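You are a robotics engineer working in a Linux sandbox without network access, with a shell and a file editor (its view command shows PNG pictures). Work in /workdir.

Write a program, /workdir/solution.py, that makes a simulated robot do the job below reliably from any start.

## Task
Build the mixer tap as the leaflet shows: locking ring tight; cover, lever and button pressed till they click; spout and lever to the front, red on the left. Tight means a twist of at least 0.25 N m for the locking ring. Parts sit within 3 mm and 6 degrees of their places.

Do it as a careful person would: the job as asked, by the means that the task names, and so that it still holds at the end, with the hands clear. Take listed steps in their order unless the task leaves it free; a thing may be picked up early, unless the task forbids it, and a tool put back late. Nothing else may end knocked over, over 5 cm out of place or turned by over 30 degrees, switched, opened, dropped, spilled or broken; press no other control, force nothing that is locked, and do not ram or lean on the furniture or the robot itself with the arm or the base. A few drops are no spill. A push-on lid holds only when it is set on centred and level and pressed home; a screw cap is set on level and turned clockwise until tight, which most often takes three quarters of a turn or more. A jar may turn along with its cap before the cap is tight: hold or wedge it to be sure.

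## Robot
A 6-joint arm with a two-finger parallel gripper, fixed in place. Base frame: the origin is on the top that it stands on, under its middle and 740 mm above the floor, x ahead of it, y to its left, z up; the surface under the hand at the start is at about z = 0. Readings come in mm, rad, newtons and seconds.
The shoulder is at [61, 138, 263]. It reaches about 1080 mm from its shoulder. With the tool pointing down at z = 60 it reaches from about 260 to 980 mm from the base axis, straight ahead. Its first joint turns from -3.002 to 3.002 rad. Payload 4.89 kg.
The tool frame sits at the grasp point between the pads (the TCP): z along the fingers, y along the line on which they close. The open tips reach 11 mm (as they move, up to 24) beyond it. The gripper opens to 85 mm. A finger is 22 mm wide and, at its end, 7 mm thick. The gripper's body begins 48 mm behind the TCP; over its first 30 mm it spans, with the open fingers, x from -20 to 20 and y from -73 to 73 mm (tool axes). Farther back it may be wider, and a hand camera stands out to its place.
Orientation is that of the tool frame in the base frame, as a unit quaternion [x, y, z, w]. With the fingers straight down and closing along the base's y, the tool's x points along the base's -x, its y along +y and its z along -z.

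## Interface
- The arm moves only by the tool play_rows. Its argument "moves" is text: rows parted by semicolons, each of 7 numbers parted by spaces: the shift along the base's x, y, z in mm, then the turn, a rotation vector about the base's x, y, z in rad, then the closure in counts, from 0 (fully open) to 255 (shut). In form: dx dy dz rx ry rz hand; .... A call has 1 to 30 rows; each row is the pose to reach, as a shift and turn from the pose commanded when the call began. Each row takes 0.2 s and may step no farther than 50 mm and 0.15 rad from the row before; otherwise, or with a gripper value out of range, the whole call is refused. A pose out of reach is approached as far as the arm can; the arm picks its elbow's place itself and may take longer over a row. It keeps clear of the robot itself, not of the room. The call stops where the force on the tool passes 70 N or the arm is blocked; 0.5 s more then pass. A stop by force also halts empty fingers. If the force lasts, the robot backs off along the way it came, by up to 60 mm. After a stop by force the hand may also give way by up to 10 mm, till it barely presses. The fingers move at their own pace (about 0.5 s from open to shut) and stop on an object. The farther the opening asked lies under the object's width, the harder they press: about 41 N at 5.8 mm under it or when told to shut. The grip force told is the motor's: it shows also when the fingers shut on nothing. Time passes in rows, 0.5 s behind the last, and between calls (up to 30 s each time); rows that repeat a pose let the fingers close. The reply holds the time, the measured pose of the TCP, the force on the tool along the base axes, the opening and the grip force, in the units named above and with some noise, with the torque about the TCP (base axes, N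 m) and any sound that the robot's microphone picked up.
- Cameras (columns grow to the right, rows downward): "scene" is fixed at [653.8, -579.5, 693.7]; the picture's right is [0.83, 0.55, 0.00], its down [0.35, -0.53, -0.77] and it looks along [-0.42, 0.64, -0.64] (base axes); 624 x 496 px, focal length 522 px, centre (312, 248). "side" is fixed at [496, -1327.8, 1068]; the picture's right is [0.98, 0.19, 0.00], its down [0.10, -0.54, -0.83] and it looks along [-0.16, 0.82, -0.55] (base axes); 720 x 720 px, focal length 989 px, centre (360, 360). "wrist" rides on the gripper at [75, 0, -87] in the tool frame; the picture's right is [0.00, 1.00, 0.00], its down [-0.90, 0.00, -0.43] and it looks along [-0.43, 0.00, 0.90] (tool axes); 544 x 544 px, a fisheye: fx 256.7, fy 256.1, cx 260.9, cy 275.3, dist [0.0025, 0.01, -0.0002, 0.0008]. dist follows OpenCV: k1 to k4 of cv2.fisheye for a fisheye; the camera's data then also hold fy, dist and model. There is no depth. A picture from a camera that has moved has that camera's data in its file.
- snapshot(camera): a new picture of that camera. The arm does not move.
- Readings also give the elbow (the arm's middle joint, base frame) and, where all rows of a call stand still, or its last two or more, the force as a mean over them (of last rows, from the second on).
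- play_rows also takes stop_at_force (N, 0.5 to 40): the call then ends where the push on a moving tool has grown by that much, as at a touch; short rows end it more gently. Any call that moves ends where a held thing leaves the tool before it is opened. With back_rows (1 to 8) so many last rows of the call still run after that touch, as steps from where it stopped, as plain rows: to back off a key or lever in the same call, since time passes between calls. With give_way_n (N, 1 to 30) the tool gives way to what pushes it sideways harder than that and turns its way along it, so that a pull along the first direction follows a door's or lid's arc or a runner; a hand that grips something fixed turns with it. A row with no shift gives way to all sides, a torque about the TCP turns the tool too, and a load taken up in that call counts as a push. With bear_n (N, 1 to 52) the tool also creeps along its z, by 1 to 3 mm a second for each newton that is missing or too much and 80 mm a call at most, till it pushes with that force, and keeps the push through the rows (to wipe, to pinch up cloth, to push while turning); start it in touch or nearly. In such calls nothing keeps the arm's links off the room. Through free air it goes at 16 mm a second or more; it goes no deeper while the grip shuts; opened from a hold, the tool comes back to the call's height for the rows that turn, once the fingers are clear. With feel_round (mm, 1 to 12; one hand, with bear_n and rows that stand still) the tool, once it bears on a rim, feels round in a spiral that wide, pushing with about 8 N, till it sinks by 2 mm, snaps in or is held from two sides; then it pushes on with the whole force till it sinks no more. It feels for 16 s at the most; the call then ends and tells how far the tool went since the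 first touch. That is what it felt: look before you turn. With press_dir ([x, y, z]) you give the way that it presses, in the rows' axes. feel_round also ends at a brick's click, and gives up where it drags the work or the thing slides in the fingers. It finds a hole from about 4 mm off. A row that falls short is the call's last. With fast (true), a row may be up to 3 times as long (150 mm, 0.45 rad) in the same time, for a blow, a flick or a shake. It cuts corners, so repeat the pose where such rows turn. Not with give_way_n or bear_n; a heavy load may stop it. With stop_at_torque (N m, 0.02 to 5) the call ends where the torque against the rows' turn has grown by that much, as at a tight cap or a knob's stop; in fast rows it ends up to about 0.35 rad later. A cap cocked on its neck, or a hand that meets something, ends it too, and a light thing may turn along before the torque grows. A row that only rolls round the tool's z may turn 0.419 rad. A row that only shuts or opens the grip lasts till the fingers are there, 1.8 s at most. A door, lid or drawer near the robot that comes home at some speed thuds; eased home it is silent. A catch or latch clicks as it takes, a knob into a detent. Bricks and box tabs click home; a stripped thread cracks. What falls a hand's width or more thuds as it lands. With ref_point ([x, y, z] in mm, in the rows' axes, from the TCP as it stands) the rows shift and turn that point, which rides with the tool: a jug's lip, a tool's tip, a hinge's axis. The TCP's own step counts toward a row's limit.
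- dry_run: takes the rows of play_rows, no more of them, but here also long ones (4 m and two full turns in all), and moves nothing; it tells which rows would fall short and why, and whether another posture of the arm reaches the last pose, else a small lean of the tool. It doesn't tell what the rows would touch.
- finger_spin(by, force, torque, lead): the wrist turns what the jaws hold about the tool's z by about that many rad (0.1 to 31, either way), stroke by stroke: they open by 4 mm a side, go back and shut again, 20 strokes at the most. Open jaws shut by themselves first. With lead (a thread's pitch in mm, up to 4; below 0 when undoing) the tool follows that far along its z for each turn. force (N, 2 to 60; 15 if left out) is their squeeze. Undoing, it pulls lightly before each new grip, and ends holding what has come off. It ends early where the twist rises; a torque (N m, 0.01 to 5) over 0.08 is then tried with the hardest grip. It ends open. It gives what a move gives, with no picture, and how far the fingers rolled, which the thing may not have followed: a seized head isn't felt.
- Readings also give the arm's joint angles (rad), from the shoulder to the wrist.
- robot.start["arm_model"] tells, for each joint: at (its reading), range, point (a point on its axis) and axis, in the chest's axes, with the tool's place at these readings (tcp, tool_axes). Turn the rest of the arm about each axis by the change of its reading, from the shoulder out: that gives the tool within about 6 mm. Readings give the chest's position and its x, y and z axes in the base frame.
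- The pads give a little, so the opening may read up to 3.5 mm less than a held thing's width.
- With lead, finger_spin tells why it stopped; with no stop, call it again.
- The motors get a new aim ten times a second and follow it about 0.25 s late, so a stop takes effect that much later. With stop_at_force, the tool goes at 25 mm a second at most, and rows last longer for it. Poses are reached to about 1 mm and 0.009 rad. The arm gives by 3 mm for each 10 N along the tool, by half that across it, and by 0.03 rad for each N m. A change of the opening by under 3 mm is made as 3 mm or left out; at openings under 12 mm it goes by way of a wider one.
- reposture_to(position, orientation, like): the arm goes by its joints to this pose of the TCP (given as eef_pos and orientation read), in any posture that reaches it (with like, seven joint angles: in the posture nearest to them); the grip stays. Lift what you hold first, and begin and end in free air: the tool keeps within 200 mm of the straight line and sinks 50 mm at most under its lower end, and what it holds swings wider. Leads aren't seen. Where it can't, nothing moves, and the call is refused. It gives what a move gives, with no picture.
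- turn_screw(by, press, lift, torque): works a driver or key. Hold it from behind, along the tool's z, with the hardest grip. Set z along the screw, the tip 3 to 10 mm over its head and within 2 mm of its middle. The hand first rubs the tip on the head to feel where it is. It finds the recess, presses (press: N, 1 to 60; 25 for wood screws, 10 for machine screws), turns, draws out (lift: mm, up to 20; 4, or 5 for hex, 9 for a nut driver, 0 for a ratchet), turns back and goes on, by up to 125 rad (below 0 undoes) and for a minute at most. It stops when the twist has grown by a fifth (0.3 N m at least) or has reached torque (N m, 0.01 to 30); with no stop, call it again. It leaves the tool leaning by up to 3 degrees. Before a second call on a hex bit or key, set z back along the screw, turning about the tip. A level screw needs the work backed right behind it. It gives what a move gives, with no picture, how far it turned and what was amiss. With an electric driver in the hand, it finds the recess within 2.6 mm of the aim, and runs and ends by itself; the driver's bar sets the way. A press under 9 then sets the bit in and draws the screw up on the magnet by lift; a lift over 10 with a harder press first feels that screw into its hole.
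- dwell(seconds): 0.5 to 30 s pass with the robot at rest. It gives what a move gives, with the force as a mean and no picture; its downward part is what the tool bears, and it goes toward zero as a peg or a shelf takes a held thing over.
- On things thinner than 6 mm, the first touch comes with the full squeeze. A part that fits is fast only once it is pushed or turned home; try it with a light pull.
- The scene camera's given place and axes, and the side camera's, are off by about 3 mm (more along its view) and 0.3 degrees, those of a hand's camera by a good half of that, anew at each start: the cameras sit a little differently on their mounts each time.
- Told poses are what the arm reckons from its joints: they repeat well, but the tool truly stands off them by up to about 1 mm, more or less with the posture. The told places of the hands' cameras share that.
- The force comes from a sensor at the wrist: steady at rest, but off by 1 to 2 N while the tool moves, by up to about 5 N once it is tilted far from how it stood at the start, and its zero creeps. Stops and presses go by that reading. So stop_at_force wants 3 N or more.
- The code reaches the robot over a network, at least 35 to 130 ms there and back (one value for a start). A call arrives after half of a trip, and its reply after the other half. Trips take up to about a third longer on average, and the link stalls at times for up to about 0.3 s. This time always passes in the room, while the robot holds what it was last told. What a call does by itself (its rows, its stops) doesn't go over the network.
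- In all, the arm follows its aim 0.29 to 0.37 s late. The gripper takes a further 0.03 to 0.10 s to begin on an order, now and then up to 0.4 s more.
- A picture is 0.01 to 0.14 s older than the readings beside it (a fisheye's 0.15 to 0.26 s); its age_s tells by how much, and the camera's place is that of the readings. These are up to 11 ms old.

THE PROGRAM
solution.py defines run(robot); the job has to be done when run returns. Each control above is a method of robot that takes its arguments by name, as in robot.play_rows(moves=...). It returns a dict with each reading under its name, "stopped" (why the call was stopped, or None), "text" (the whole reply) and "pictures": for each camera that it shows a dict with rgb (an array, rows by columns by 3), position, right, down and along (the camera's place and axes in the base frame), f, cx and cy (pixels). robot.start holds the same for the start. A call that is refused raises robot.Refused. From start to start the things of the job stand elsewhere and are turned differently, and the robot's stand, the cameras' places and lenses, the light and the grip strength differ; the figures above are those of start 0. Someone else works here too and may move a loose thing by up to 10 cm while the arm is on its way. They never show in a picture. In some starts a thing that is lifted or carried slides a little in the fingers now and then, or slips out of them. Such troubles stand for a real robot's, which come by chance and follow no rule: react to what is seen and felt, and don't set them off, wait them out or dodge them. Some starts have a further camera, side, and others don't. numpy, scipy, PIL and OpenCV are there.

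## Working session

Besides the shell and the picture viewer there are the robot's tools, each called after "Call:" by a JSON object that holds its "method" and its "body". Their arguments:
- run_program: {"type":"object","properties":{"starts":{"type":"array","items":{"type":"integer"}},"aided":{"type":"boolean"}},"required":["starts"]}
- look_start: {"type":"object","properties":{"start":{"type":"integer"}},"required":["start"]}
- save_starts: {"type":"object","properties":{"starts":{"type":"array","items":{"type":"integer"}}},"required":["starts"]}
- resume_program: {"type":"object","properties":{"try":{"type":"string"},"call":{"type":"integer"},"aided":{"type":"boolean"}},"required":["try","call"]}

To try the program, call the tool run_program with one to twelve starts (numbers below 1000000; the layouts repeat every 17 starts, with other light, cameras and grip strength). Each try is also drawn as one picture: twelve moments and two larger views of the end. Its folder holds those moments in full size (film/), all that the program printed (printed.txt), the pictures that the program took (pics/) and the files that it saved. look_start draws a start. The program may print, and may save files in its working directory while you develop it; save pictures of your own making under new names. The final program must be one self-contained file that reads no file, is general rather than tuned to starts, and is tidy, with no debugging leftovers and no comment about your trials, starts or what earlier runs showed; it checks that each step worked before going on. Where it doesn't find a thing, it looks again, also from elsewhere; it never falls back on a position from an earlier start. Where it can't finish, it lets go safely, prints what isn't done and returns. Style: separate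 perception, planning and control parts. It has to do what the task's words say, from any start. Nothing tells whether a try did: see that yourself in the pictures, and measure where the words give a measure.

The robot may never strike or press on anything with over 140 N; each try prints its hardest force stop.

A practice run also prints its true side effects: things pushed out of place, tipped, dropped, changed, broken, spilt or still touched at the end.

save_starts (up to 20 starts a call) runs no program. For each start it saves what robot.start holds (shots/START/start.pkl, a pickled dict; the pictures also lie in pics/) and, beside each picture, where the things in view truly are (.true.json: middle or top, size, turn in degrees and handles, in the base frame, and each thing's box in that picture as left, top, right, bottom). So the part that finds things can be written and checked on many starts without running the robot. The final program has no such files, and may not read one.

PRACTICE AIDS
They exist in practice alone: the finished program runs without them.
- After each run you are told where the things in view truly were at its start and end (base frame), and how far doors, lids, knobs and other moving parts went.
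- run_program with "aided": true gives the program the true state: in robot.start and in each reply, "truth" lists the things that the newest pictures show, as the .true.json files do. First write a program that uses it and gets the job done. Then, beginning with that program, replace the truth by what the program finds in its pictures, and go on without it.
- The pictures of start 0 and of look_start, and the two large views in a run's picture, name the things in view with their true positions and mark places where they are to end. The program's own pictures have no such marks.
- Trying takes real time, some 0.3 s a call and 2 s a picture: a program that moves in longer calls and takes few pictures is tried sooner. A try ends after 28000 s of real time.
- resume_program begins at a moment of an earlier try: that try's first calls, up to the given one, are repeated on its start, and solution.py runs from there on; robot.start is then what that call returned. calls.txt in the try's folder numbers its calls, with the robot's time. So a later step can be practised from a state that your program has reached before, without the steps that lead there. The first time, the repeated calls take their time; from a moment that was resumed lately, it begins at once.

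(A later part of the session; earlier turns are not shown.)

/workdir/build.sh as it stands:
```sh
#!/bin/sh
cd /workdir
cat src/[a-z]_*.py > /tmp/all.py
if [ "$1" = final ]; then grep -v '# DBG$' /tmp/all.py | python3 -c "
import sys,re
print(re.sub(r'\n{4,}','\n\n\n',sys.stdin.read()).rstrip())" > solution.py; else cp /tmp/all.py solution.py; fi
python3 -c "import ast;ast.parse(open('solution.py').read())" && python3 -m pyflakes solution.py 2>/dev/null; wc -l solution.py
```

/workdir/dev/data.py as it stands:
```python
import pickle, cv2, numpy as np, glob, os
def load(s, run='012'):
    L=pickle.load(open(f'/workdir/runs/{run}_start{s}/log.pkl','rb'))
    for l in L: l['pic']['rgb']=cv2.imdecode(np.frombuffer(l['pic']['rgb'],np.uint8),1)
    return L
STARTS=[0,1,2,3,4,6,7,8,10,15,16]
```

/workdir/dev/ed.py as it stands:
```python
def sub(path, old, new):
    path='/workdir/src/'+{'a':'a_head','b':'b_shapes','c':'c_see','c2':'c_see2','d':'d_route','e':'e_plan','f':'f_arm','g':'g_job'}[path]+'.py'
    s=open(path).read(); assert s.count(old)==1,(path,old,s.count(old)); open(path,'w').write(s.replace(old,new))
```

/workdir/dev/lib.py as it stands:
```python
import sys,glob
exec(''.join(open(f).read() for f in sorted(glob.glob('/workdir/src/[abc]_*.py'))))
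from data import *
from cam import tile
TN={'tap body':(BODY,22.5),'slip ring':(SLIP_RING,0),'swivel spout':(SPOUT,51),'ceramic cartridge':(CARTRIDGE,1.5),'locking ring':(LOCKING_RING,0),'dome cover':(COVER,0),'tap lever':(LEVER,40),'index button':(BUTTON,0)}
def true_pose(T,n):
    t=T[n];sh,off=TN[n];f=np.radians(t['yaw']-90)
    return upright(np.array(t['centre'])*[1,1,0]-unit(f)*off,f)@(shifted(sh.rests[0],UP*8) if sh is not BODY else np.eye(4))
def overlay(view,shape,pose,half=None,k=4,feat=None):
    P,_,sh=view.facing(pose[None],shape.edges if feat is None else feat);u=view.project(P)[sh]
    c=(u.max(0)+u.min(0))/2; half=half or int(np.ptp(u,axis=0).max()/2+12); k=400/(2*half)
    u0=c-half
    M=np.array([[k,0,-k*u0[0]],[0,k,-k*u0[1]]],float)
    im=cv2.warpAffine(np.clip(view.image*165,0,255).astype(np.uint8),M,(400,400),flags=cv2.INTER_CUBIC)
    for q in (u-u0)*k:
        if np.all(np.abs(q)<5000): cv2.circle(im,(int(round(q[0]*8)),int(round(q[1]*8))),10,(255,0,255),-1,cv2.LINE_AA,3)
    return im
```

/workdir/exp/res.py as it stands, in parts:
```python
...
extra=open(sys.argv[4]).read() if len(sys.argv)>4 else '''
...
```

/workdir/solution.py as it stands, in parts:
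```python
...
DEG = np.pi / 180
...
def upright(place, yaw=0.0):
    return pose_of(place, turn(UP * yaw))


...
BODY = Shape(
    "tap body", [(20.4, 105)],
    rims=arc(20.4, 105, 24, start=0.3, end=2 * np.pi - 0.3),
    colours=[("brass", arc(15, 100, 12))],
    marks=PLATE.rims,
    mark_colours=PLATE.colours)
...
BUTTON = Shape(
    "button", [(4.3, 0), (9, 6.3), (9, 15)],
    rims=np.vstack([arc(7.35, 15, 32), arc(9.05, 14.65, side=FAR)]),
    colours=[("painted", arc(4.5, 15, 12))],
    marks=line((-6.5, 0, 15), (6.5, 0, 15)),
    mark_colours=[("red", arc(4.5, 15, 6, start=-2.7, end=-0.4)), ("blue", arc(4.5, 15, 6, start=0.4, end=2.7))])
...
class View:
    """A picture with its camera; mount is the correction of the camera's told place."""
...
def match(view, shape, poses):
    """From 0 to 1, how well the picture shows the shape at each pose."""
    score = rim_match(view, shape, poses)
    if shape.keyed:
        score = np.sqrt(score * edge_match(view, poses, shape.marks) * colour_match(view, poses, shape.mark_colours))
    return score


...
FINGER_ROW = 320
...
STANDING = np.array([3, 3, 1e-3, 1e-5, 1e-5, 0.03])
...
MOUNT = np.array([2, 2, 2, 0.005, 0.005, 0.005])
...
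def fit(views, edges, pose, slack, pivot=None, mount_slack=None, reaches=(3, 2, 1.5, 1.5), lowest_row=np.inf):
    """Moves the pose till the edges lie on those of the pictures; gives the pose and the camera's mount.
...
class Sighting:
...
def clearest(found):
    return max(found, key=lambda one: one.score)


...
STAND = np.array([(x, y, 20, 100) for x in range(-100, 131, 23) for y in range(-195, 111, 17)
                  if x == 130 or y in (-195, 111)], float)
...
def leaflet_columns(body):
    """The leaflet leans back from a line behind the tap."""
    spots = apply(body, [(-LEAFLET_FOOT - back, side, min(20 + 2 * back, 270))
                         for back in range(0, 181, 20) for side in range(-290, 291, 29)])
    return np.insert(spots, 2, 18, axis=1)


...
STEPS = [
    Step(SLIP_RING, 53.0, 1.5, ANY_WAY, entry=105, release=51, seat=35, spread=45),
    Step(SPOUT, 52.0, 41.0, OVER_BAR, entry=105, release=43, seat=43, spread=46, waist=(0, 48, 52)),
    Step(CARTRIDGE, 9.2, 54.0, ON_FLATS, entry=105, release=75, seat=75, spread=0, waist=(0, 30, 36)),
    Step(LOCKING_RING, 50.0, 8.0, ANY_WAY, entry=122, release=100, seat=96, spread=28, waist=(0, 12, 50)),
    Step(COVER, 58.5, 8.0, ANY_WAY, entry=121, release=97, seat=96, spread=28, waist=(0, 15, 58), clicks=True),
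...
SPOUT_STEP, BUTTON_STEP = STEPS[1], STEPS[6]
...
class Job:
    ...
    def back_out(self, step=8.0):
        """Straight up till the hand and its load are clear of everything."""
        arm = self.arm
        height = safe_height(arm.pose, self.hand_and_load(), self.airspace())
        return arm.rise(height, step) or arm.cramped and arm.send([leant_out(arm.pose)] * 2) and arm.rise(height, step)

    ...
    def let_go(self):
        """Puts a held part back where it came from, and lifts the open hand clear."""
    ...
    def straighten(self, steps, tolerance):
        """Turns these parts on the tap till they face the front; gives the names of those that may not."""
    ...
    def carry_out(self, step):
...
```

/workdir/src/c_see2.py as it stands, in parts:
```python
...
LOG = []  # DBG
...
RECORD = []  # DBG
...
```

```bash
cd /workdir; cat > exp/res2.py <<'EOF'
# res2.py RUN START FIRST_STEP extra.py X Y YAW: like res.py for a run without a log
import sys,glob,json
sys.path.insert(0,'/workdir/dev')
from lib import *
from PIL import Image
run,s,k=sys.argv[1],int(sys.argv[2]),int(sys.argv[3])
def V(p):
    d=json.load(open(p[:-3]+'json')); d['rgb']=np.asarray(Image.open(p).convert('RGB')); return View(d)
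P=sorted(glob.glob(f'/workdir/runs/{run}_start{s}/pics/*wrist.png'))
views=[V(p) for p in P[3:7]]
body,mount=fit(views,BODY.edges,upright((float(sys.argv[5]),float(sys.argv[6]),0),float(sys.argv[7])*DEG),STANDING,mount_slack=MOUNT,reaches=(7,5,3,2,1.5,1.5),lowest_row=FINGER_ROW)
print(body[:3,3].round(1),mount[:3,3].round(1),[round(float(match(v,BODY,body[None])[0]),2) for v in views])
src=''.join(open(f).read() for f in sorted(glob.glob('/workdir/src/[a-z]_*.py')))
src+=open(sys.argv[4]).read()+f'''
def run(robot):
    job = Job(robot)
    job.mount=np.array({mount.tolist()}); job.body=np.array({body.tolist()})
    job.fixtures = np.vstack([STAND, leaflet_columns(job.body)]); job.built=STEPS[:{k}]
    try:
        job.back_out()
        work(job)
    except (Setback, GiveUp, robot.Refused) as trouble:
        print('STOP',trouble); job.let_go()
    finally:
        import pickle; pickle.dump(RECORD, open('log.pkl', 'wb')); open('log.txt', 'w').write('\\n'.join(LOG) + '\\n')
'''
open('/workdir/solution.py','w').write(src)
EOF
cat > exp/lost5.py <<'EOF'

def likeliest(found, expected): return clearest(found)
TRIES=6
def work(job):
    job.lost_at=[np.array([330.,-250,28])]
    job.loose['button']=Sighting(BUTTON,upright((394,-271,8)),1.0)
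    for step in STEPS[5:]: job.carry_out(step)
    print(job.straighten([SPOUT_STEP, BUTTON_STEP], 2.7*DEG), "built")
EOF
python3 exp/res2.py 068 158 5 exp/lost5.py 353 -19 180
```

```text
[353.4 -19.4  -0. ] [ 0.7  0.8 -0.1] [0.72, 0.62, 0.58, 0.67]
```

Call:
{"method": "resume_program", "body": {"try": "068_start158", "call": 231}}

```text
start 158: the program ran to its end; ended at 1007 s after 243 calls; force stops 0; side effects: none; picture: runs/069_start158/film.png
truly, at the start (base frame, mm): slip ring middle [214.0, 327.0, 19.0], turned -102.0 degrees; swivel spout middle [270.0, 188.0, 35.0], turned -101.0 degrees; ceramic cartridge middle [343.0, 246.0, 44.0], turned 175.0 degrees; locking ring middle [346.0, -258.0, 21.0], turned -86.0 degrees; dome cover middle [255.0, -411.0, 23.0], turned -14.0 degrees; tap lever middle [385.0, -348.0, 30.0], turned 104.0 degrees; index button middle [394.0, -271.0, 16.0], turned 93.0 degrees; spout board middle [260.0, 252.0, 19.0], turned -102.0 degrees; leaflet middle [552.0, -1.0, 133.0], turned -90.0 degrees
truly, at the end (base frame, mm): slip ring middle [355.0, -18.0, 39.0], turned -145.0 degrees; swivel spout middle [303.0, -18.0, 70.0], turned -90.0 degrees; ceramic cartridge middle [353.0, -17.0, 111.0], turned -88.0 degrees; locking ring middle [354.0, -17.0, 108.0], turned -52.0 degrees; dome cover middle [354.0, -17.0, 112.0], turned 79.0 degrees; tap lever middle [314.0, -18.0, 153.0], turned -89.0 degrees; index button middle [354.0, -17.0, 160.0], turned -90.0 degrees; tap body middle [331.0, -18.0, 53.0], turned -89.0 degrees; leaflet middle [552.0, -1.0, 133.0], turned -90.0 degrees; spout board middle [260.0, 252.0, 19.0], turned -102.0 degrees; lever board middle [296.0, -332.0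, 11.0], turned -86.0 degrees
Trying again: the fingers met something beside the lever.
Trying again: the fingers met something beside the lever.
Trying again: the fingers met something beside the lever.
Trying again: the arm was stopped on its way.
[] built
```

```bash
cd /workdir; ls src runs | tail -30; grep -v "^      " runs/069_start158/log.txt | cut -c1-170 | head -150
```

```text
065_start151
065_start152
065_start153
065_start154
065_start155
066_start133
067_start137
068_start156
068_start157
068_start158
068_start159
068_start160
068_start161
068_start162
068_start163
068_start164
068_start165
068_start166
068_start167
069_start158

src:
a_head.py
b_shapes.py
c_see.py
c_see2.py
d_route.py
e_plan.py
f_arm.py
g_job.py
STEP lever
   search lever [ 330. -250.   28.] [([384, -103, 41], 34, 0.55), ([276, -99, 36], 36, 0.53), ([313, -96, 24], 115, 0.46)]
   spot lever 0.68 [373.8 -96.2  31.7] tilt 85.1 [0.7, 0.68] [-4.1 9.5 -10.1 | -24.5 22.0 0.3]
   sunk 1.0
   stand up: pick lean 0 put lean 61 tilt 85 -> 24 [-0.   0.  16.3  1. ]
Trying again: the fingers met something beside the lever.
STEP lever
   spot lever 0.73 [383.6 -92.2  25.7] tilt 85.4 [0.73, 0.73] [9.8 4.0 -6.0 | 0.2 -3.5 1.8]
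   sunk 5.5
   stand up: pick lean 0 put lean 61 tilt 85 -> 24 [ 7.   0.  19.3  1. ]
Trying again: the fingers met something beside the lever.
STEP lever
   spot lever 0.66 [391.4 -90.3  17.7] tilt 86.4 [0.66, 0.67] [7.8 1.8 -8.0 | 1.2 -13.5 0.1]
   sunk 6.1
   stand up: pick lean 0 put lean 0 tilt 86 -> 86 [ 0.   0.  18.7  1. ]
Trying again: the fingers met something beside the lever.
STEP lever
   spot lever 0.63 [396.1 -89.5  18.3] tilt 88.5 [0.64, 0.63] [4.7 0.8 0.6 | -4.2 12.1 0.3]
   sunk 5.4
   stand up: pick lean 0 put lean 65 tilt 89 -> 24 [ 0.  -0.  19.3  1. ]
Trying again: the arm was stopped on its way.
STEP lever
   spot lever 0.52 [399.8 -87.8  17.4] tilt 87.1 [0.52, 0.62] [3.7 1.7 -0.9 | 1.6 -1.0 1.5]
   spot lever 0.64 [391.7 -91.3  11.6] tilt 88.2 [0.64, 0.69, 0.51] [-4.5 -1.9 -6.7 | 0.5 -0.9 -0.7]
   sunk 9.3
   spot lever 0.64 [391.3 -89.7  17.6] tilt 86.2 [0.64, 0.74, 0.44, 0.72] [-4.8 -0.2 -0.7 | 3.3 -5.8 -0.1]
   sunk 7.5
   search lever [396. -89.  18.] []
   search lever [396. -89.  18.] [([339, -240, 23], 101, 0.45), ([307, -263, 35], 12, 0.31), ([252, -194, 23], 89, 0.3)]
   spot lever 0.39 [ 335.5 -238.9   30.2] tilt 89.6 [0.5, 0.39] [-3.3 -2.6 -2.3 | 15.5 -10.6 4.3]
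   spot lever 0.40 [ 336.  -240.1   32.2] tilt 97.3 [0.43, 0.4, 0.35] [-2.6 -4.4 -1.8 | 8.7 -14.3 5.7]
   spot lever 0.40 [ 338.  -237.6   29.6] tilt 89.0 [0.44, 0.4, 0.36, 0.47] [-0.6 -1.7 -4.4 | 16.9 -12.4 5.1]
   sunk -6.1
   stand up: pick lean 0 put lean 59 tilt 89 -> 30 [ 0.   0.  16.3  1. ]
   search lever [ 339. -317.   40.] [([323, -343, 42], 24, 0.7), ([322, -343, 36], 0, 0.62), ([321, -343, 34], 175, 0.59)]
   spot lever 0.51 [ 322.5 -343.3   37.1] tilt 21.7 [0.69, 0.51] [-0.0 -0.7 -4.8 | 0.2 -2.5 0.6]
   spot lever 0.52 [ 323.8 -341.8   38.5] tilt 23.3 [0.64, 0.52, 0.5] [1.3 0.8 -3.4 | -0.3 -1.0 -0.6]
   sunk -5.0
   grip yaw 30 lean 0 room 24.0
   above 0.50 last 0.75 [ 323.1 -342.4   41.2] tilt 24.5 [-0.6 -0.6 2.6 | -1.1 0.8 0.8]
   settled 0.49 [-0.1 -0.2 0.5 | 1.5 0.1 -0.1]
   plate 0.21 [-1.0 -2.7 0.0 | 0.0 0.0 0.9]
   hand lever kept 0.76 [-0.9 0.7 -0.9 | -0.1 -0.0 0.1] slid 0.68 [-0.1 0.6 -2.1 | -0.0 -0.6 0.1]
   aim off [0.2  0.18] goal z 161.7
   lowered gap 14.0
   felt gap 2.5
   top gap 1.1
   pressed, clicks 1
STEP button
   spot button 0.00 [ 396.6 -269.8   24.8] tilt 0.3 [0.0, 0.01] [2.6 1.2 1.8 | -0.4 -0.1 108.4]
   search button [ 394. -271.   23.] [([373, -214, 17], 169, 0.78), ([226, -265, 16], 162, 0.43)]
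   spot button 0.75 [ 372.9 -214.2   14.6] tilt 178.6 [0.75, 0.78] [-0.1 1.4 -2.2 | 9.8 -1.1 -11.5]
   sunk -6.4
   stand up: pick lean 0 put lean 69 tilt 179 -> 112 [-6.  -0.  21.2  1. ]
   search button [ 308. -282.   19.] [([307, -294, 14], 58, 0.68), ([307, -293, 16], 53, 0.68)]
   spot button 0.76 [ 307.1 -293.8   15.8] tilt 54.7 [0.76, 0.76] [0.7 -0.4 2.1 | 2.1 3.3 -0.3]
   sunk -6.9
   stand up: pick lean 0 put lean 55 tilt 55 -> 0 [-6.  -0.  16.2  1. ]
   search button [ 307. -257.   17.] [([308, -257, 23], 0, 0.76), ([309, -255, 14], 61, 0.42), ([308, -257, 17], 53, 0.4)]
   spot button 0.87 [ 308.7 -257.2   22.4] tilt 0.8 [0.93, 0.87] [0.4 -0.5 -0.5 | -0.7 0.5 0.5]
   sunk -7.3
   grip yaw 0 lean 0 room 50.7
   above 0.87 last 0.86 [ 308.6 -257.1   22.9] tilt 1.1 [-0.1 0.1 0.6 | -0.1 0.3 -0.1]
   settled 0.87 [0.0 -0.0 0.1 | 0.8 -0.7 -0.1]
   plate 0.58 [0.3 -0.1 -0.0 | -0.0 0.0 0.0]
   hand button kept 0.76 [-0.5 0.7 -0.3 | 0.0 0.0 -0.9] slid 0.78 [1.3 0.7 -0.3 | 0.0 5.9 -0.3]
   aim off [-0.29 -0.02] goal z 184.7
   lowered gap -0.4
   plate 0.41 [-0.3 1.0 0.0 | 0.0 -0.0 0.2]
   plate 0.50 [-0.3 -0.3 0.0 | 0.0 0.0 0.1]
   swing spout 0.75 -0.3
   swing button 0.86 -1.6
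```

```bash
cd /workdir; grep -n "is_sunk\|likeliest" -r src; grep -n -A22 "def is_sunk" src/*.py; grep -n -A16 "def likeliest" src/*.py; cat runs/069_start158/printed.txt | head -40; ls runs/069_start158
```

```text
src/g_job.py:186:                    tried.append(likeliest(found, place))
src/g_job.py:200:                if seen.score > enough and not is_sunk(seen, self.body):
src/c_see2.py:101:def likeliest(found, expected):
src/c_see2.py:113:    """The likeliest places of a loose part round the centre, if it lies in one of these ways."""
src/c_see2.py:125:    """The likeliest places of a loose part round the centre, whether it stands or has fallen over."""
src/c_see2.py:172:def is_sunk(seen, body):
src/c_see.py:149:    """The likeliest poses that lie as the guess does, within span of it; best first."""
src/c_see2.py:172:def is_sunk(seen, body):
src/c_see2.py-173-    """Whether a sighting reaches into the worktop or the tap's plate, and so can't be a real part."""
src/c_see2.py-174-    points = apply(np.linalg.inv(body) @ seen.pose, hull(seen.shape))
src/c_see2.py-175-    inside = np.hstack([np.max(PLATE_CORNERS, axis=0) - points, (points - np.min(PLATE_CORNERS, axis=0))[:, :2]])
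src/c_see2.py-176-    log('   sunk %.1f' % max(inside.min(axis=1).max(), -points[:, 2].min()))  # DBG
src/c_see2.py-177-    return max(inside.min(axis=1).max(), -points[:, 2].min()) > 7
src/c_see2.py-178-
src/c_see2.py-179-
src/c_see2.py-180-def tell_apart(found):
src/c_see2.py-181-    """One sighting for each part, by name, no two at one place; the clearest are served first."""
src/c_see2.py-182-    chosen = {}
src/c_see2.py-183-    for one in sorted(found, key=lambda one: -one.score):
src/c_see2.py-184-        if one.shape.name not in chosen and not any(one.overlaps(other) for other in chosen.values()):
src/c_see2.py-185-            chosen[one.shape.name] = one
src/c_see2.py-186-    return chosen
src/c_see2.py-187-
src/c_see2.py-188-
src/c_see2.py-189-def right_way_round(views, seen):
src/c_see2.py-190-    """The sighting of a part on its side with its top where its hole is; the last view has to face one end."""
src/c_see2.py-191-    sight = views[-1].pose[:3, 3] - seen.middle
src/c_see2.py-192-    poses = sorted(spun(seen.shape, seen.pose, (0, np.pi)), key=lambda pose: pose[:3, 2] @ sight)
src/c_see2.py-193-    away, facing = (sighting(views, seen.shape, pose) for pose in poses)
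src/c_see2.py-194-    log('   hole %.2f' % edge_match(views[-1], facing.pose[None], seen.shape.hole)[0], 'slant %.2f' % (facing.pose[:3, 2] @ sight / np.linalg.norm(sight)), 'was facing', seen.pose[:3, 2] @ sight > 0)  # DBG
src/c_see2.py:101:def likeliest(found, expected):
src/c_see2.py-102-    return max(found, key=lambda one: one.score - np.linalg.norm((one.middle - expected)[:2]) / 1500)
src/c_see2.py-103-
src/c_see2.py-104-
src/c_see2.py-105-def sighting(views, shape, pose, slack=LYING):
src/c_see2.py-106-    """The shape fitted near the pose; its score is what most of the views bear out."""
src/c_see2.py-107-    pivot = pose_of(shape.focus) if shape.focus else None
src/c_see2.py-108-    pose, _ = fit(views, shape.edges, pose, slack, pivot, lowest_row=FINGER_ROW if shape is PLATE else np.inf)
src/c_see2.py-109-    return Sighting(shape, pose, median_low(float(match(view, shape, pose[None])[0]) for view in views))
src/c_see2.py-110-
src/c_see2.py-111-
src/c_see2.py-112-def sightings(view, shape, centre, span, rests, grounds=GROUNDS[:1]):
src/c_see2.py-113-    """The likeliest places of a loose part round the centre, if it lies in one of these ways."""
src/c_see2.py-114-    found = []
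src/c_see2.py-115-    for ground, rest in product(grounds, rests):
src/c_see2.py-116-        guess = shifted(rest, (centre - shape.middle(rest)) * [1, 1, 0] + UP * ground)
src/c_see2.py-117-        extent = np.linalg.norm(apply(guess, shape.rims[:, :3]) - shape.middle(guess), axis=1).max()
Trying again: the fingers met something beside the lever.
Trying again: the fingers met something beside the lever.
Trying again: the fingers met something beside the lever.
Trying again: the arm was stopped on its way.
[] built
calls.txt
film
film.png
log.pkl
log.txt
pics
printed.txt
solution.py
```

```bash
cd /workdir; cat src/g_job.py
```

```text
# ------------------------------------------------------------------ control: the job

LOOKOUT_HEIGHT = 350.0
PEG_TOP = 40.0
BOARD_PLACES = [(50, -290, 0), (50, 290, 0)]
OTHER_PLACES = [(60, 0, 0), (170, -150, 0), (170, 150, 0), (40, -430, 0), (40, 430, 0)]
SEARCH_LOOKS = [(250, SEEN), (190, FAINT)]  # the height, and the least score that is followed up
CLOSE_LOOKS = [  # turns and setbacks to choose from; then the scores that settle it, against and for
    ((0, -1, 1, -2, 2), (75, 115), 0, 1),
    ((0.8, -0.8, 0), (5, 145), 0.12, SURE),
    ((-1.5, 1.5, 0), (145, 5), 0.25, 0.48),
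    ((2.2, -2.2, 1.4, -0.7), (40, 110), 0.35, 0.35)]
HOME = 2.5          # a part that stops within this height of its place is home
ASKEW = 5 * DEG
TIGHT = 0.45        # N m
THREAD_LEAD = 1.5
TRIES = 12          # for each step


class Job:
    def __init__(self, robot):
        self.arm = Arm(robot)
        self.mount = np.eye(4)  # the correction of the hand camera's place
        self.body = None        # the tap body's pose
        self.fixtures = STAND
        self.loose = {}         # by name, the latest sighting of each part that lies about
        self.built = []
        self.load = None        # the held part's sighting, in the tool's frame
        self.source = None      # its sighting where it was picked up
        self.taken_at = None    # the tool's pose there
        self.lost_at = []       # where to look first for a part that has left the hand

    # ---- getting about

    def obstacles(self, without=None):
        things = [(seen.shape, seen.pose) for name, seen in self.loose.items() if name != without]
        if self.body is not None:
            things += [(BODY, self.body)] + [(step.shape, self.seat_of(step)) for step in self.built]
        return np.vstack([self.fixtures] + [columns(*thing) for thing in things])

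    def airspace(self):
        """The obstacles for a journey: a loose part may have been moved to anywhere."""
        tallest = max([PEG_TOP] + [BOARD_TOP + step.shape.height for step in STEPS if step not in self.built])
        return np.vstack([self.obstacles(), everywhere(tallest)])

    def seat_of(self, step):
        return self.body @ pose_of(UP * step.seat)

    def stack_height(self):
        return max([BODY.height] + [step.seat + step.shape.height for step in self.built])

    def hand_and_load(self):
        points = hand_points(self.arm.width)
        return np.vstack([points, apply(self.load.pose, load_points(self.load.shape))]) if self.load else points

    def way_to(self, goal):
        return route(self.arm.pose, goal, self.hand_and_load(), self.airspace(), bool(self.load))

    def can_carry(self, start, goal, width, *beyond):
        """Whether the arm can go to the start, carry something from there to the goal, and go the ways beyond."""
        carrying = route(start, goal, hand_points(width), self.airspace(), True)
        return self.arm.reaches(self.way_to(start), carrying, *beyond)

    def go(self, goal):
        """Travels to the goal; where there is little room, the last way down is felt."""
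        arm, way = self.arm, self.way_to(goal)
        tight = way[-2][2, 3] > goal[2, 3] + 1 and clearance(swept(goal, self.hand_and_load()), self.obstacles()) < 6
        arrived = arm.follow(way[:-1] if tight else way, 25.0 if self.load else 36.0)
        if not arrived or tight and not arm.lower(goal[2, 3], 5, 4.0):
            raise Setback("the arm was stopped on its way")

    def back_out(self, step=8.0):
        """Straight up till the hand and its load are clear of everything."""
        arm = self.arm
        height = safe_height(arm.pose, self.hand_and_load(), self.airspace())
        return arm.rise(height, step) or arm.cramped and arm.send([leant_out(arm.pose)] * 2) and arm.rise(height, step)

    def view(self):
        return View(self.arm.picture(), self.mount)

    def view_from(self, poses):
        """A picture from the first of these poses that is in reach, if any is."""
        obstacles = np.vstack([self.obstacles(), everywhere(PEG_TOP)])
        for pose in poses:
            pose = at_height(pose, max(pose[2, 3], safe_height(pose, hand_points(85), obstacles)))
            if abs(split_tool(pose)[0]) < ROLL_LIMIT and self.arm.reaches(self.way_to(pose)):
                self.go(pose)
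                return self.view()
        return None

    # ---- finding the tap body

    def lookouts(self):
        """Pictures of the whole worktop, from more and more places."""
        self.arm.rise(LOOKOUT_HEIGHT, 36.0)
        yield self.view()
        yield View(self.arm.picture("scene"))
        for bearing in (0.0, 0.7, -0.7, 1.3):
            place = np.append(FIRST_AXIS, LOOKOUT_HEIGHT) + 520 * unit(bearing)
            view = self.view_from([tool_pose(place, neutral_yaw(place))])
            if view:
                yield view

    def find_body(self):
        for view in self.lookouts():
            guess = candidates(view, BODY, pose_of((450, 100, 0)), 650)[0]
            if match(view, BODY, guess[None])[0] > 0.25 and self.measure_body(guess[:3, 3]):
                self.fixtures = np.vstack([STAND, leaflet_columns(self.body)])
                return
            self.arm.rise(LOOKOUT_HEIGHT, 36.0)
        raise Setback("the tap body is not to be seen")

    def measure_body(self, place):
        """Looks at the body from several sides, which also tells how the hand camera sits."""
        self.body = None
        above = self.view_from(viewpoints(place, 300, setbacks=(40, 90)))
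        seen = above and sighting([above], BODY, candidates(above, BODY, pose_of(place), 110)[0], STANDING)
        if not seen or seen.score < SEEN:
            return False
        self.body = seen.pose
        views = [self.view_from(viewpoints(seen.pose[:3, 3], height, [angle], [0]))
                 for angle, height in ((0.8, 220), (1.6, 150), (0, 150), (-1.6, 150))]
        views = [view for view in views if view]
        if len(views) < 3:
            return False
        pose, mount = fit(views, BODY.edges, seen.pose, STANDING, mount_slack=MOUNT,
                          reaches=(7, 5, 3, 2, 1.5, 1.5), lowest_row=FINGER_ROW)
        log('body', pose[:3, 3].round(1), '%.1f' % (heading(pose) / DEG), mount[:3, 3].round(1), [round(float(match(view, BODY, pose[None])[0]), 2) for view in views])  # DBG
        if min(match(view, BODY, pose[None])[0] for view in views) < SEEN:
            return False
        self.body, self.mount = pose, mount
        return True

    def track_body(self, view):
        """Takes the body's place from its plate in this picture; tells how far it has moved."""
        seen = sighting([view], PLATE, self.body, STANDING)
        if seen.score < SURE:
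            guess = candidates(view, PLATE, self.body, 115, np.arange(-24, 25, 4) * DEG)[0]
            elsewhere = sighting([view], PLATE, guess, STANDING)
            seen = elsewhere if elsewhere.score > max(seen.score + 0.13, 0.25) else seen
        log('   plate %.2f' % seen.score, delta(self.body, self.body, seen.pose, PLATE))  # DBG
        if seen.score < 0.13:
            raise Setback("the tap's plate is not to be seen")
        moved = np.linalg.norm((seen.pose - self.body)[:2, 3])
        trust = 1 if moved > 2.5 else ramp(seen.score, SEEN, SURE)  # the load may hide much of the plate
        self.body = blend(self.body, seen.pose, trust)
        return moved

    # ---- finding the parts

    def has_room(self, seen):
        """Whether a part can be where it seems to be, or something else stands there."""
        others = [Sighting(COVER, self.body, 1.0), *self.loose.values()]
        return is_free(seen.middle, self.body) and not any(map(seen.overlaps, others))

    def survey(self):
        """Notes the parts that stand on the two boards."""
        found = []
        for place in apply(self.body, BOARD_PLACES):
            view = self.view_from(viewpoints(place, 250))
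            for step in STEPS if view else []:
                if step in self.built: continue  # DBG
                found += sightings(view, step.shape, place, 200, step.shape.rests[:1])
            record('survey', view, shape='slip ring', place=place)  # DBG
        self.loose = tell_apart([one for one in found if one.score > SEEN and self.has_room(one)])
        log('survey', {s: (o.middle.round().astype(int).tolist(), round(o.score, 2)) for s, o in self.loose.items()})  # DBG

    def leads(self, shape):
        """Sightings that may be the part: the last one, then those near by, then those from all over the worktop."""
        tried = [self.loose[shape.name]] if shape.name in self.loose else []
        yield from tried
        self.loose.pop(shape.name, None)
        near, self.lost_at = [one.middle for one in tried] + self.lost_at, []
        far = apply(self.body, BOARD_PLACES + OTHER_PLACES)
        for (height, least), place in [*product(SEARCH_LOOKS, near), *product(SEARCH_LOOKS, far)]:
            view = self.view_from(viewpoints(place, height))
            found = [rocked([view], one) for one in any_way(view, shape, place, 200)] if view else []
            found = [one for one in found if one.score > least and self.has_room(one)]
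            if view: record('survey', view, shape=shape.name, place=place)  # DBG
            log('   search', shape.name, np.round(place), [(o.middle.round().astype(int).tolist(), round(tilt_of(o.pose) / DEG), round(o.score, 2)) for o in sorted(found, key=lambda o: -o.score)[:3]])  # DBG
            for _ in range(3):
                found = [one for one in found if not any(map(one.repeats, tried))]
                if found:
                    tried.append(likeliest(found, place))
                    yield propped_up(view, shape, tried[-1])

    def examine(self, shape, lead):
        """Looks closely at a lead; if the part is there, notes it and gives the pictures that show it."""
        views = []
        target = apply(lead.pose, (30, 0, shape.height)) if shape.bar_tip else lead.middle
        for turns, setbacks, too_low, enough in CLOSE_LOOKS:
            view = self.view_from(viewpoints(target, target[2] + (90 if shape.bar_tip else 70), turns, setbacks))
            views += [view] if view else []
            if view: record('spot', view, shape=shape.name, pose=lead.pose)  # DBG
            if view and len(views) > 1:
                seen = pinned_down(views, shape, lead)
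                log('   spot', shape.name, '%.2f' % seen.score, seen.middle.round(1), 'tilt %.1f' % (tilt_of(seen.pose) / DEG), [round(float(match(v, seen.shape, seen.pose[None])[0]), 2) for v in views], delta(np.eye(4), lead.pose, seen.pose, shape))  # DBG
                if seen.score > enough and not is_sunk(seen, self.body):
                    self.loose[shape.name] = seen
                    return [view for view in views if match(view, seen.shape, seen.pose[None])[0] > 0.35]
                if seen.score < too_low:
                    break
        return []

    def inspect(self, shape):
        """Finds a loose part, wherever it has got to; gives close pictures of it."""
        self.arm.asked = 85
        for lead in self.leads(shape):
            views = self.examine(shape, lead)
            if views:
                return views
        raise GiveUp(f"the {shape.name} is nowhere to be seen")

    def find_lug(self, views):
        """Looks round the cartridge till its lug shows; the new pictures are added to the views."""
        seen = self.loose[CARTRIDGE.name]
        for angle in (0.0, 2.1, -2.1, 1.0, -1.0, 2.7):
            view = self.view_from(viewpoints(seen.middle, seen.middle[2] + 45, [angle], [0, 30]))
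            if view:
                views.append(view)
                seen = sighting(views, CARTRIDGE, seen.pose)
                pose = with_lug_in_front(views, seen.pose)
                if pose is not None:
                    self.loose[CARTRIDGE.name] = replace(seen, pose=pose)
                    return
        raise Setback("the cartridge's lug is not to be seen")

    def find_top(self, shape, views):
        """Looks at an end of a part on its side, to tell which way round it lies."""
        seen = self.loose[shape.name]
        along = np.arctan2(seen.pose[1, 2], seen.pose[0, 2]) - neutral_yaw(seen.middle)
        turns = sorted([wrap(along), wrap(along + np.pi)], key=abs)
        view = self.view_from(viewpoints(seen.middle, seen.middle[2] + 60, turns, (0, 150)))
        if view:
            record('spot', view, shape=shape.name, pose=seen.pose)  # DBG
            self.loose[shape.name] = right_way_round(views + [view], seen)

    # ---- taking a part

    def choose_grip(self, step, failed):
        pose = self.loose[step.shape.name].pose
        for grip in grasps(step, pose, self.body, self.obstacles(without=step.shape.name), failed):
            tool = pose @ grip
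            at_tap = over_tap(step, np.linalg.inv(grip), self.body, step.release)
            if self.can_carry(tool, at_tap, step.width):
                log('   grip yaw %.0f lean %.0f room %.1f' % (heading(grip) / DEG, np.arccos(min(1, -grip[2, 2])) / DEG, clearance(apply(tool, hand_points(step.opening)), self.obstacles(step.shape.name))))  # DBG
                return grip
        if step.shape is SPOUT:
            self.stand_up(step, failed)
        raise Setback(f"the {step.shape.name} lay out of reach")

    def approach(self, step, failed):
        """Brings the hand over the standing part and makes sure that it is still there; gives the grip."""
        shape, before = step.shape, None
        for _ in range(6):
            views = self.inspect(shape)
            if self.loose[shape.name].on_its_side and shape.hole is not None:
                self.find_top(shape, views)
            if self.loose[shape.name].fallen:
                self.stand_up(step, failed)
                continue
            if shape is CARTRIDGE:
                self.find_lug(views)
            seen, grip = self.loose[shape.name], self.choose_grip(step, failed)
            self.go(shifted(seen.pose @ grip, UP * (shape.height - step.tips + 42)))
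            views.append(self.view())
            now = sighting(views, shape, seen.pose)
            log('   above %.2f last %.2f' % (now.score, match(views[-1], shape, now.pose[None])[0]), now.middle.round(1), 'tilt %.1f' % (tilt_of(now.pose) / DEG), delta(np.eye(4), seen.pose, now.pose, shape))  # DBG
            record('above', views[-1], shape=shape.name, pose=now.pose)  # DBG
            glare = before is not None and before.distance(seen) < 2
            if match(views[-1], shape, now.pose[None])[0] > SEEN or glare:
                self.loose[shape.name] = settled(views, now)
                log('   settled %.2f' % self.loose[shape.name].score, delta(np.eye(4), now.pose, self.loose[shape.name].pose, shape))  # DBG
                return grip
            before = seen
        raise Setback(f"the {shape.name} does not stay standing")

    def close_on(self, shape, tool, width, tolerance, failed):
< truncated lines 281-315 >
..., BOARD_PLACES), key=lambda place: np.linalg.norm(place - seen.middle))
        view = self.view_from(viewpoints(board, 250))
        places = bare_places(view, places_on(board), step.shape.radius + 12) if view else []
        obstacles = self.obstacles(without=name)
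        if hemmed_in(seen, failed):
            plans = shiftings(step, seen.pose, places, obstacles)
        else:
            plans = rightings(step, seen.pose, places, obstacles, failed)
        for tool, put in plans[:100]:
            leaving = [withdrawn(put), *out_of_lean(withdrawn(put), hand_points(85), self.airspace())]
            if self.can_carry(tool, put, step.waist[2], leaving):
                return tool, put
        failed.append(self.arm.pose)  # counts as a failed grasp, so that the other kind gets its turn
        raise Setback(f"the fallen {name} is out of reach")

    def stand_up(self, step, failed):
        """Turns a fallen or tipped part towards upright and sets it down on a bare part of a board."""
        step = as_it_lies(step, self.loose[step.shape.name], failed)
        arm, shape, width = self.arm, step.shape, step.waist[2]
        tool, put = self.choose_righting(step, failed)
        log('   stand up: pick lean %.0f put lean %.0f' % (180 - tilt_of(tool) / DEG, 180 - tilt_of(put) / DEG), 'tilt %.0f -> %.0f' % (tilt_of(self.loose[shape.name].pose) / DEG, tilt_of(put @ np.linalg.inv(tool) @ self.loose[shape.name].pose) / DEG), (np.linalg.inv(tool) @ self.loose[shape.name].pose @ (step.waist[0], 0, step.waist[1], 1)).round(1))  # DBG
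        arm.asked = step.wide_opening
        self.go(shifted(tool, UP * (shape.radius + 35)))
        if not arm.lower(tool[2, 3] - 1, 4, 3.0) and arm.z > tool[2, 3] + 3:
            failed.append(tool)
            raise Setback(f"the fingers met something beside the {shape.name}")
        arm.send([at_height(tool, max(tool[2, 3], arm.z + 2))] * 2)
        self.close_on(shape, tool, width, 6, failed)
        self.go(shifted(put, UP * 25))
        arm.lower(put[2, 3] - 10, 3, 2.0)
        arm.set_opening(step.wide_opening)
        arm.follow([withdrawn(arm.pose)], 5.0)
        self.lost_at, self.load = [self.load.shape.middle(put @ self.load.pose)], None
        failed.clear()
        self.back_out()

    def check_load(self, step):
        if abs(self.arm.width - step.width) > 4:
            raise Setback(f"the {step.shape.name} has slipped out")

    def let_go(self):
        """Puts a held part back where it came from, and lifts the open hand clear."""
        arm = self.arm
        if self.load and arm.holds():
            slid = self.source.pose[:3, 3] - (self.taken_at @ self.load.pose)[:3, 3]
            tool = shifted(self.taken_at, slid)
            self.back_out()
            for _ in range(3):
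                if arm.follow(self.way_to(shifted(tool, UP * PEG_TOP)), 25.0):
                    break
            arm.lower(tool[2, 3] - 8, 5, 2.5)
            if self.load.shape is SPOUT and arm.z > tool[2, 3] + 12:
                arm.bear(9, feel_round=5)
            self.loose[self.load.shape.name], self.lost_at = self.source, [arm.pose[:3, 3]]
        elif self.load:
            self.lost_at = [(self.source.pose[:3, 3] + arm.pose[:3, 3]) / 2, arm.pose[:3, 3], self.source.pose[:3, 3]]
        self.load = None
        arm.set_opening(min(arm.width + 12, 85))
        self.back_out(15.0)

    # ---- putting it on the tap

    def line_up(self, step, slid_across):
        """Brings the held part over the tap, by pictures of both; gives the tool's pose at the release."""
        for _ in range(4):
            self.go(over_tap(step, self.load.pose, self.body, self.stack_height() + 18))
            self.check_load(step)
            view, held = self.view(), self.load.pose
            moved = self.track_body(view)
            slide = np.cross(held[:3, 2], (0, 1, 0)) if slid_across else -held[:3, 2]
            self.load = in_hand(view, step.shape, self.arm.measured, held, step.pads, slide)
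            if self.load.score < 0.3:
                self.load.pose = held
                raise Setback(f"the {step.shape.name} has turned in the fingers")
            goal = over_tap(step, self.load.pose, self.body, step.release)
            if not self.arm.reaches([at_height(goal, self.arm.z), goal]):
                raise Setback(f"the {step.shape.name} sits too crooked in the fingers")
            if moved < 10 and np.linalg.norm(turn_between(held, self.load.pose)) < 12 * DEG:
                break
        return goal

    def feed(self, step, goal):
        """Lowers the held part towards the goal, feeling for the way in; tells how far short it stays."""
        arm = self.arm
        arm.follow([shifted(goal, UP * (step.entry - step.release + 22))], 12.0)
        arm.follow([shifted(goal, UP * (step.entry - step.release + 6))], 8.0)
        log('   aim off', (arm.measured - goal)[:2, 3].round(2), 'goal z %.1f' % goal[2, 3])  # DBG
        slides_down = step.shape is SLIP_RING
        free = arm.lower(goal[2, 3] - (0 if slides_down else 11), 6, 2.5)
        log('   lowered gap %.1f' % (arm.z - goal[2, 3]))  # DBG
        if free and not slides_down and not arm.clicked:
            raise Setback(f"the {step.shape.name} has not met the tap")
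        for reach, near_enough in ((3, max(HOME, step.release - step.seat)), (5, step.engaged)):
            self.check_load(step)
            if not free and not arm.clicked and arm.z > goal[2, 3] + near_enough:
                arm.bear(12, feel_round=reach)
                log('   felt gap %.1f' % (arm.z - goal[2, 3]))  # DBG
        self.check_load(step)
        return 0.0 if arm.clicked else arm.z - goal[2, 3]

    def put_on(self, step):
        """Sets the held part on the tap and lets go of it there."""
        slid_across = False
        for _ in range(3):
            gap = self.feed(step, self.line_up(step, slid_across))
            if gap < step.engaged:
                self.arm.set_opening(step.opening)
                self.load, self.lost_at = None, [self.body[:3, 3]]
                return
            # Where the part stands on the rim, its height is known, so the next picture tells the rest.
            miss = gap - (step.entry - step.release)
            slid_across = abs(miss) < 8
            if slid_across:
                self.load.pose = self.load.pose @ pose_of(-UP * miss)
            self.back_out()
        raise Setback(f"the {step.shape.name} does not go on")

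    # ---- making it fast

    def touch_top(self, step):
        """Sets the fingertips on the part's top; tells how far above its place that is."""
        arm = self.arm
        height = step.seat + step.shape.height + tip_reach(step.spread)
        over = tool_pose((*self.body[:2, 3], height + 14), heading(arm.pose))
        arm.rise(over[2, 3])
        arm.asked = step.spread
        arm.settle(over)
        arm.set_opening(step.spread)
        arm.lower(height - 6, 5, 2.0)
        log('   top gap %.1f' % (arm.z - height))  # DBG
        return arm.z - height

    def is_fast(self, step):
        """Tries the part with a light pull."""
        arm, grip = self.arm, self.seat_of(step) @ grip_on(step, 0, 0)
        self.back_out()
        arm.set_opening(step.opening)
        self.go(grip)
        arm.set_opening(step.width - 10)
        fast = not arm.send(in_steps(grip, [shifted(grip, UP * 5)], 0.4), stop_at_force=4) and "pop" not in arm.heard
        arm.adopt_measured()
        arm.set_opening(step.opening)
        log('   fast', fast)  # DBG
        return fast

    def press(self, step):
        """Presses the part home with the fingertips, unless it has clicked already."""
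        arm = self.arm
        if step.clicks and arm.clicked:
            return
        gap = self.touch_top(step)
        if step.clicks:
            if gap < 2 * HOME:
                arm.lower(arm.z - 15, 33, 1.2)
            if gap < 2 * HOME and not arm.clicked:
                arm.bear(45, rows=12)
            log('   pressed, clicks', int(arm.clicked))  # DBG
            home = arm.clicked or gap < HOME and self.is_fast(step)
        else:
            if gap > HOME:
                arm.bear(12)
                gap = self.touch_top(step)
            home = gap < HOME
        if not home:
            self.lost_at = []
            self.loose[step.shape.name] = Sighting(step.shape, shifted(self.seat_of(step), UP * gap), 1.0)
            raise Setback(f"the {step.shape.name} is not home")

    def tighten(self, step):
        """Starts the locking ring on its thread and screws it down till it is tight."""
        arm = self.arm
        for _ in range(3):
            grip = self.body @ pose_of(UP * step.release) @ grip_on(step, 0, 0)
            arm.set_opening(step.opening)
            arm.settle(grip)
            arm.set_opening(step.width - 10)
            arm.bear(6, spin=1.5, stop_at_torque=0.4)
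            arm.set_opening(step.opening)
            arm.settle(grip)
            turned, tight = 0.0, False
            while not tight and turned < 40:
                angle, tight = arm.spin(25, TIGHT, THREAD_LEAD)
                turned += max(angle, 5)
            arm.set_opening(step.opening)
            log('   rolled %.1f' % turned, tight)  # DBG
            if self.touch_top(step) < HOME and tight:
                return
            self.look_at_tap(step.entry + step.shape.height + 45)
            if tight:
                arm.set_opening(step.opening)
                arm.settle(grip)
                arm.spin(-turned - 3, 2 * TIGHT, -THREAD_LEAD)
        raise GiveUp("the locking ring does not get tight")

    # ---- looking the tap over

    def look_at_tap(self, height, yaw=0.0):
        self.back_out(15.0)
        self.arm.asked = 85
        self.go(self.body @ tool_pose((0, 0, height), yaw))
        view = self.view()
        self.track_body(view)
        record('seated', view, shape=self.built[-1].shape.name if self.built else 'tap body', body=self.body)  # DBG
        return view

    def side_views(self, height):
        """Pictures of the tap from two sides, where the lever doesn't hide the spout."""
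        yaws = [yaw * DEG for yaw in (90, -90, 45, -45)]
        yaws = [yaw for yaw in yaws if abs(split_tool(self.body @ tool_pose((0, 0, 0), yaw))[0]) < ROLL_LIMIT]
        return [self.look_at_tap(height, yaw) for yaw in yaws[:2]]

    def is_in_place(self, step):
        """Looks for a part that has left the hand over the tap; tells whether it is in its place."""
        if not any(np.linalg.norm((place - self.body[:3, 3])[:2]) < 70 for place in self.lost_at):
            return False
        views = self.side_views(max(step.entry, self.stack_height()) + step.shape.height + 45)
        seen = on_tap(views, step.shape, self.seat_of(step), self.stack_height() + 4)
        log('   on tap %.2f' % seen.score, delta(self.body, self.seat_of(step), seen.pose, step.shape))  # DBG
        home = seen.score > SEEN and sits_right(step, np.linalg.inv(self.body) @ seen.pose)
        if seen.score > FAINT:
            self.lost_at = []
            if not home:
                self.loose[step.shape.name] = seen
        return home

    def swings(self, steps):
        """How far these parts are turned from their places; infinite for what can't be seen."""
        views, swings = self.side_views(self.stack_height() + 60), {}
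        for step in steps:
            finder = spout_on if step.shape is SPOUT else button_on
            seen = clearest(finder(view, self.seat_of(step)) for view in views)
            swings[step] = wrap(heading(seen.pose) - heading(self.body)) if seen.score > SEEN else np.inf
            log('   swing', step.shape.name, '%.2f %.1f' % (seen.score, wrap(heading(seen.pose) - heading(self.body)) / DEG))  # DBG
        return swings

    def turn_back(self, step, swing):
        """Turns a part that sits on the tap back by this angle."""
        arm = self.arm
        way, (before, during) = way_to_turn(step, self.seat_of(step), swing, step is not self.built[-1])
        arm.asked = before
        self.go(way[0] @ pose_of(-UP * 60))
        if arm.follow(way[:1], 8.0):
            arm.set_opening(during)
            arm.follow(way, 3.0)
        arm.set_opening(before)
        arm.follow([arm.pose @ pose_of(-UP * 60)], 15.0)
        if step.clicks:
            self.press(step)

    def straighten(self, steps, tolerance):
        """Turns these parts on the tap till they face the front; gives the names of those that may not."""
        swings = dict.fromkeys(steps, np.inf)
        for goes_left in (3, 2, 1, 0):
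            try:
                swings = self.swings(steps)
                if max(map(abs, swings.values())) < tolerance:
                    break
                for step, swing in swings.items():
                    if goes_left and tolerance <= abs(swing) < np.inf:
                        self.turn_back(step, swing)
            except Setback as setback:
                self.recover(setback)
        return [step.shape.name for step, swing in swings.items() if abs(swing) > ASKEW]

    # ---- the steps in their order

    def carry_out(self, step):
        failed = []
        for _ in range(TRIES):
            try:
                log('STEP', step.shape.name)  # DBG
                self.arm.clicked = False
                if not self.is_in_place(step):
                    self.take(step, failed)
                    self.put_on(step)
                if step.shape is LOCKING_RING:
                    self.tighten(step)
                elif step.shape is not SLIP_RING:  # the spout's height tells whether that is home
                    self.press(step)
                self.built, self.lost_at = self.built + [step], []
                self.back_out(15.0)
                return
            except Setback as setback:
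                self.recover(setback)
        raise GiveUp(f"the {step.shape.name} could not be fitted")

    def recover(self, setback):
        print(f"Trying again: {setback}.")
        log(f"Trying again: {setback}.")  # DBG
        self.let_go()

    def build(self):
        self.find_body()
        self.survey()
        for step in STEPS:
            self.carry_out(step)
            if step is SPOUT_STEP:
                self.straighten([step], 1.7 * DEG)
        askew = self.straighten([SPOUT_STEP, BUTTON_STEP], 2.7 * DEG)
        if askew:
            raise GiveUp(f"the {' and the '.join(askew)} may sit askew")


def run(robot):
    job = Job(robot)
    try:
        job.build()
        print("The tap is built.")
    except (Setback, GiveUp, robot.Refused) as trouble:
        job.let_go()
        missing = [step.shape.name for step in STEPS if step not in job.built]
        print(f"Stopped: {trouble}. Not done: {', '.join(missing) or 'the last check'}.")
    finally:  # DBG
        import pickle; pickle.dump(RECORD, open('log.pkl', 'wb')); open('log.txt', 'w').write('\n'.join(LOG) + '\n')  # DBG
    job.arm.rise(min(280, ceiling(job.arm.pose[:3, 3])))
```

```bash
cd /workdir/dev; python3 - <<'EOF'
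from ed import sub
sub('c2', "return max(inside.min(axis=1).max(), -points[:, 2].min()) > 7", "return max(inside.min(axis=1).max(), -points[:, 2].min()) > 4.5")
EOF
cd /workdir; ./build.sh final; awk 'length>120' solution.py; grep -c "DBG\|pickle" solution.py; wc -l solution.py; python3 -c "import ast;ast.parse(open('solution.py').read())"; python3 -m pyflakes solution.py 2>&1 | head; diff /tmp/final_b.py solution.py; cp solution.py /tmp/final_c.py
```

```text
1942 solution.py
0
1942 solution.py
python3.13: No module named pyflakes
574a575,578
> def likeliest(found, expected):
>     return max(found, key=lambda one: one.score - np.linalg.norm((one.middle - expected)[:2]) / 1500)
> 
> 
641a646,652
> def is_sunk(seen, body):
>     """Whether a sighting reaches into the worktop or the tap's plate, and so can't be a real part."""
>     points = apply(np.linalg.inv(body) @ seen.pose, hull(seen.shape))
>     inside = np.hstack([np.max(PLATE_CORNERS, axis=0) - points, (points - np.min(PLATE_CORNERS, axis=0))[:, :2]])
>     return max(inside.min(axis=1).max(), -points[:, 2].min()) > 4.5
> 
> 
1510c1521
<                     tried.append(clearest(found))
---
>                     tried.append(likeliest(found, place))
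1522c1533
<                 if seen.score > enough:
---
>                 if seen.score > enough and not is_sunk(seen, self.body):
```

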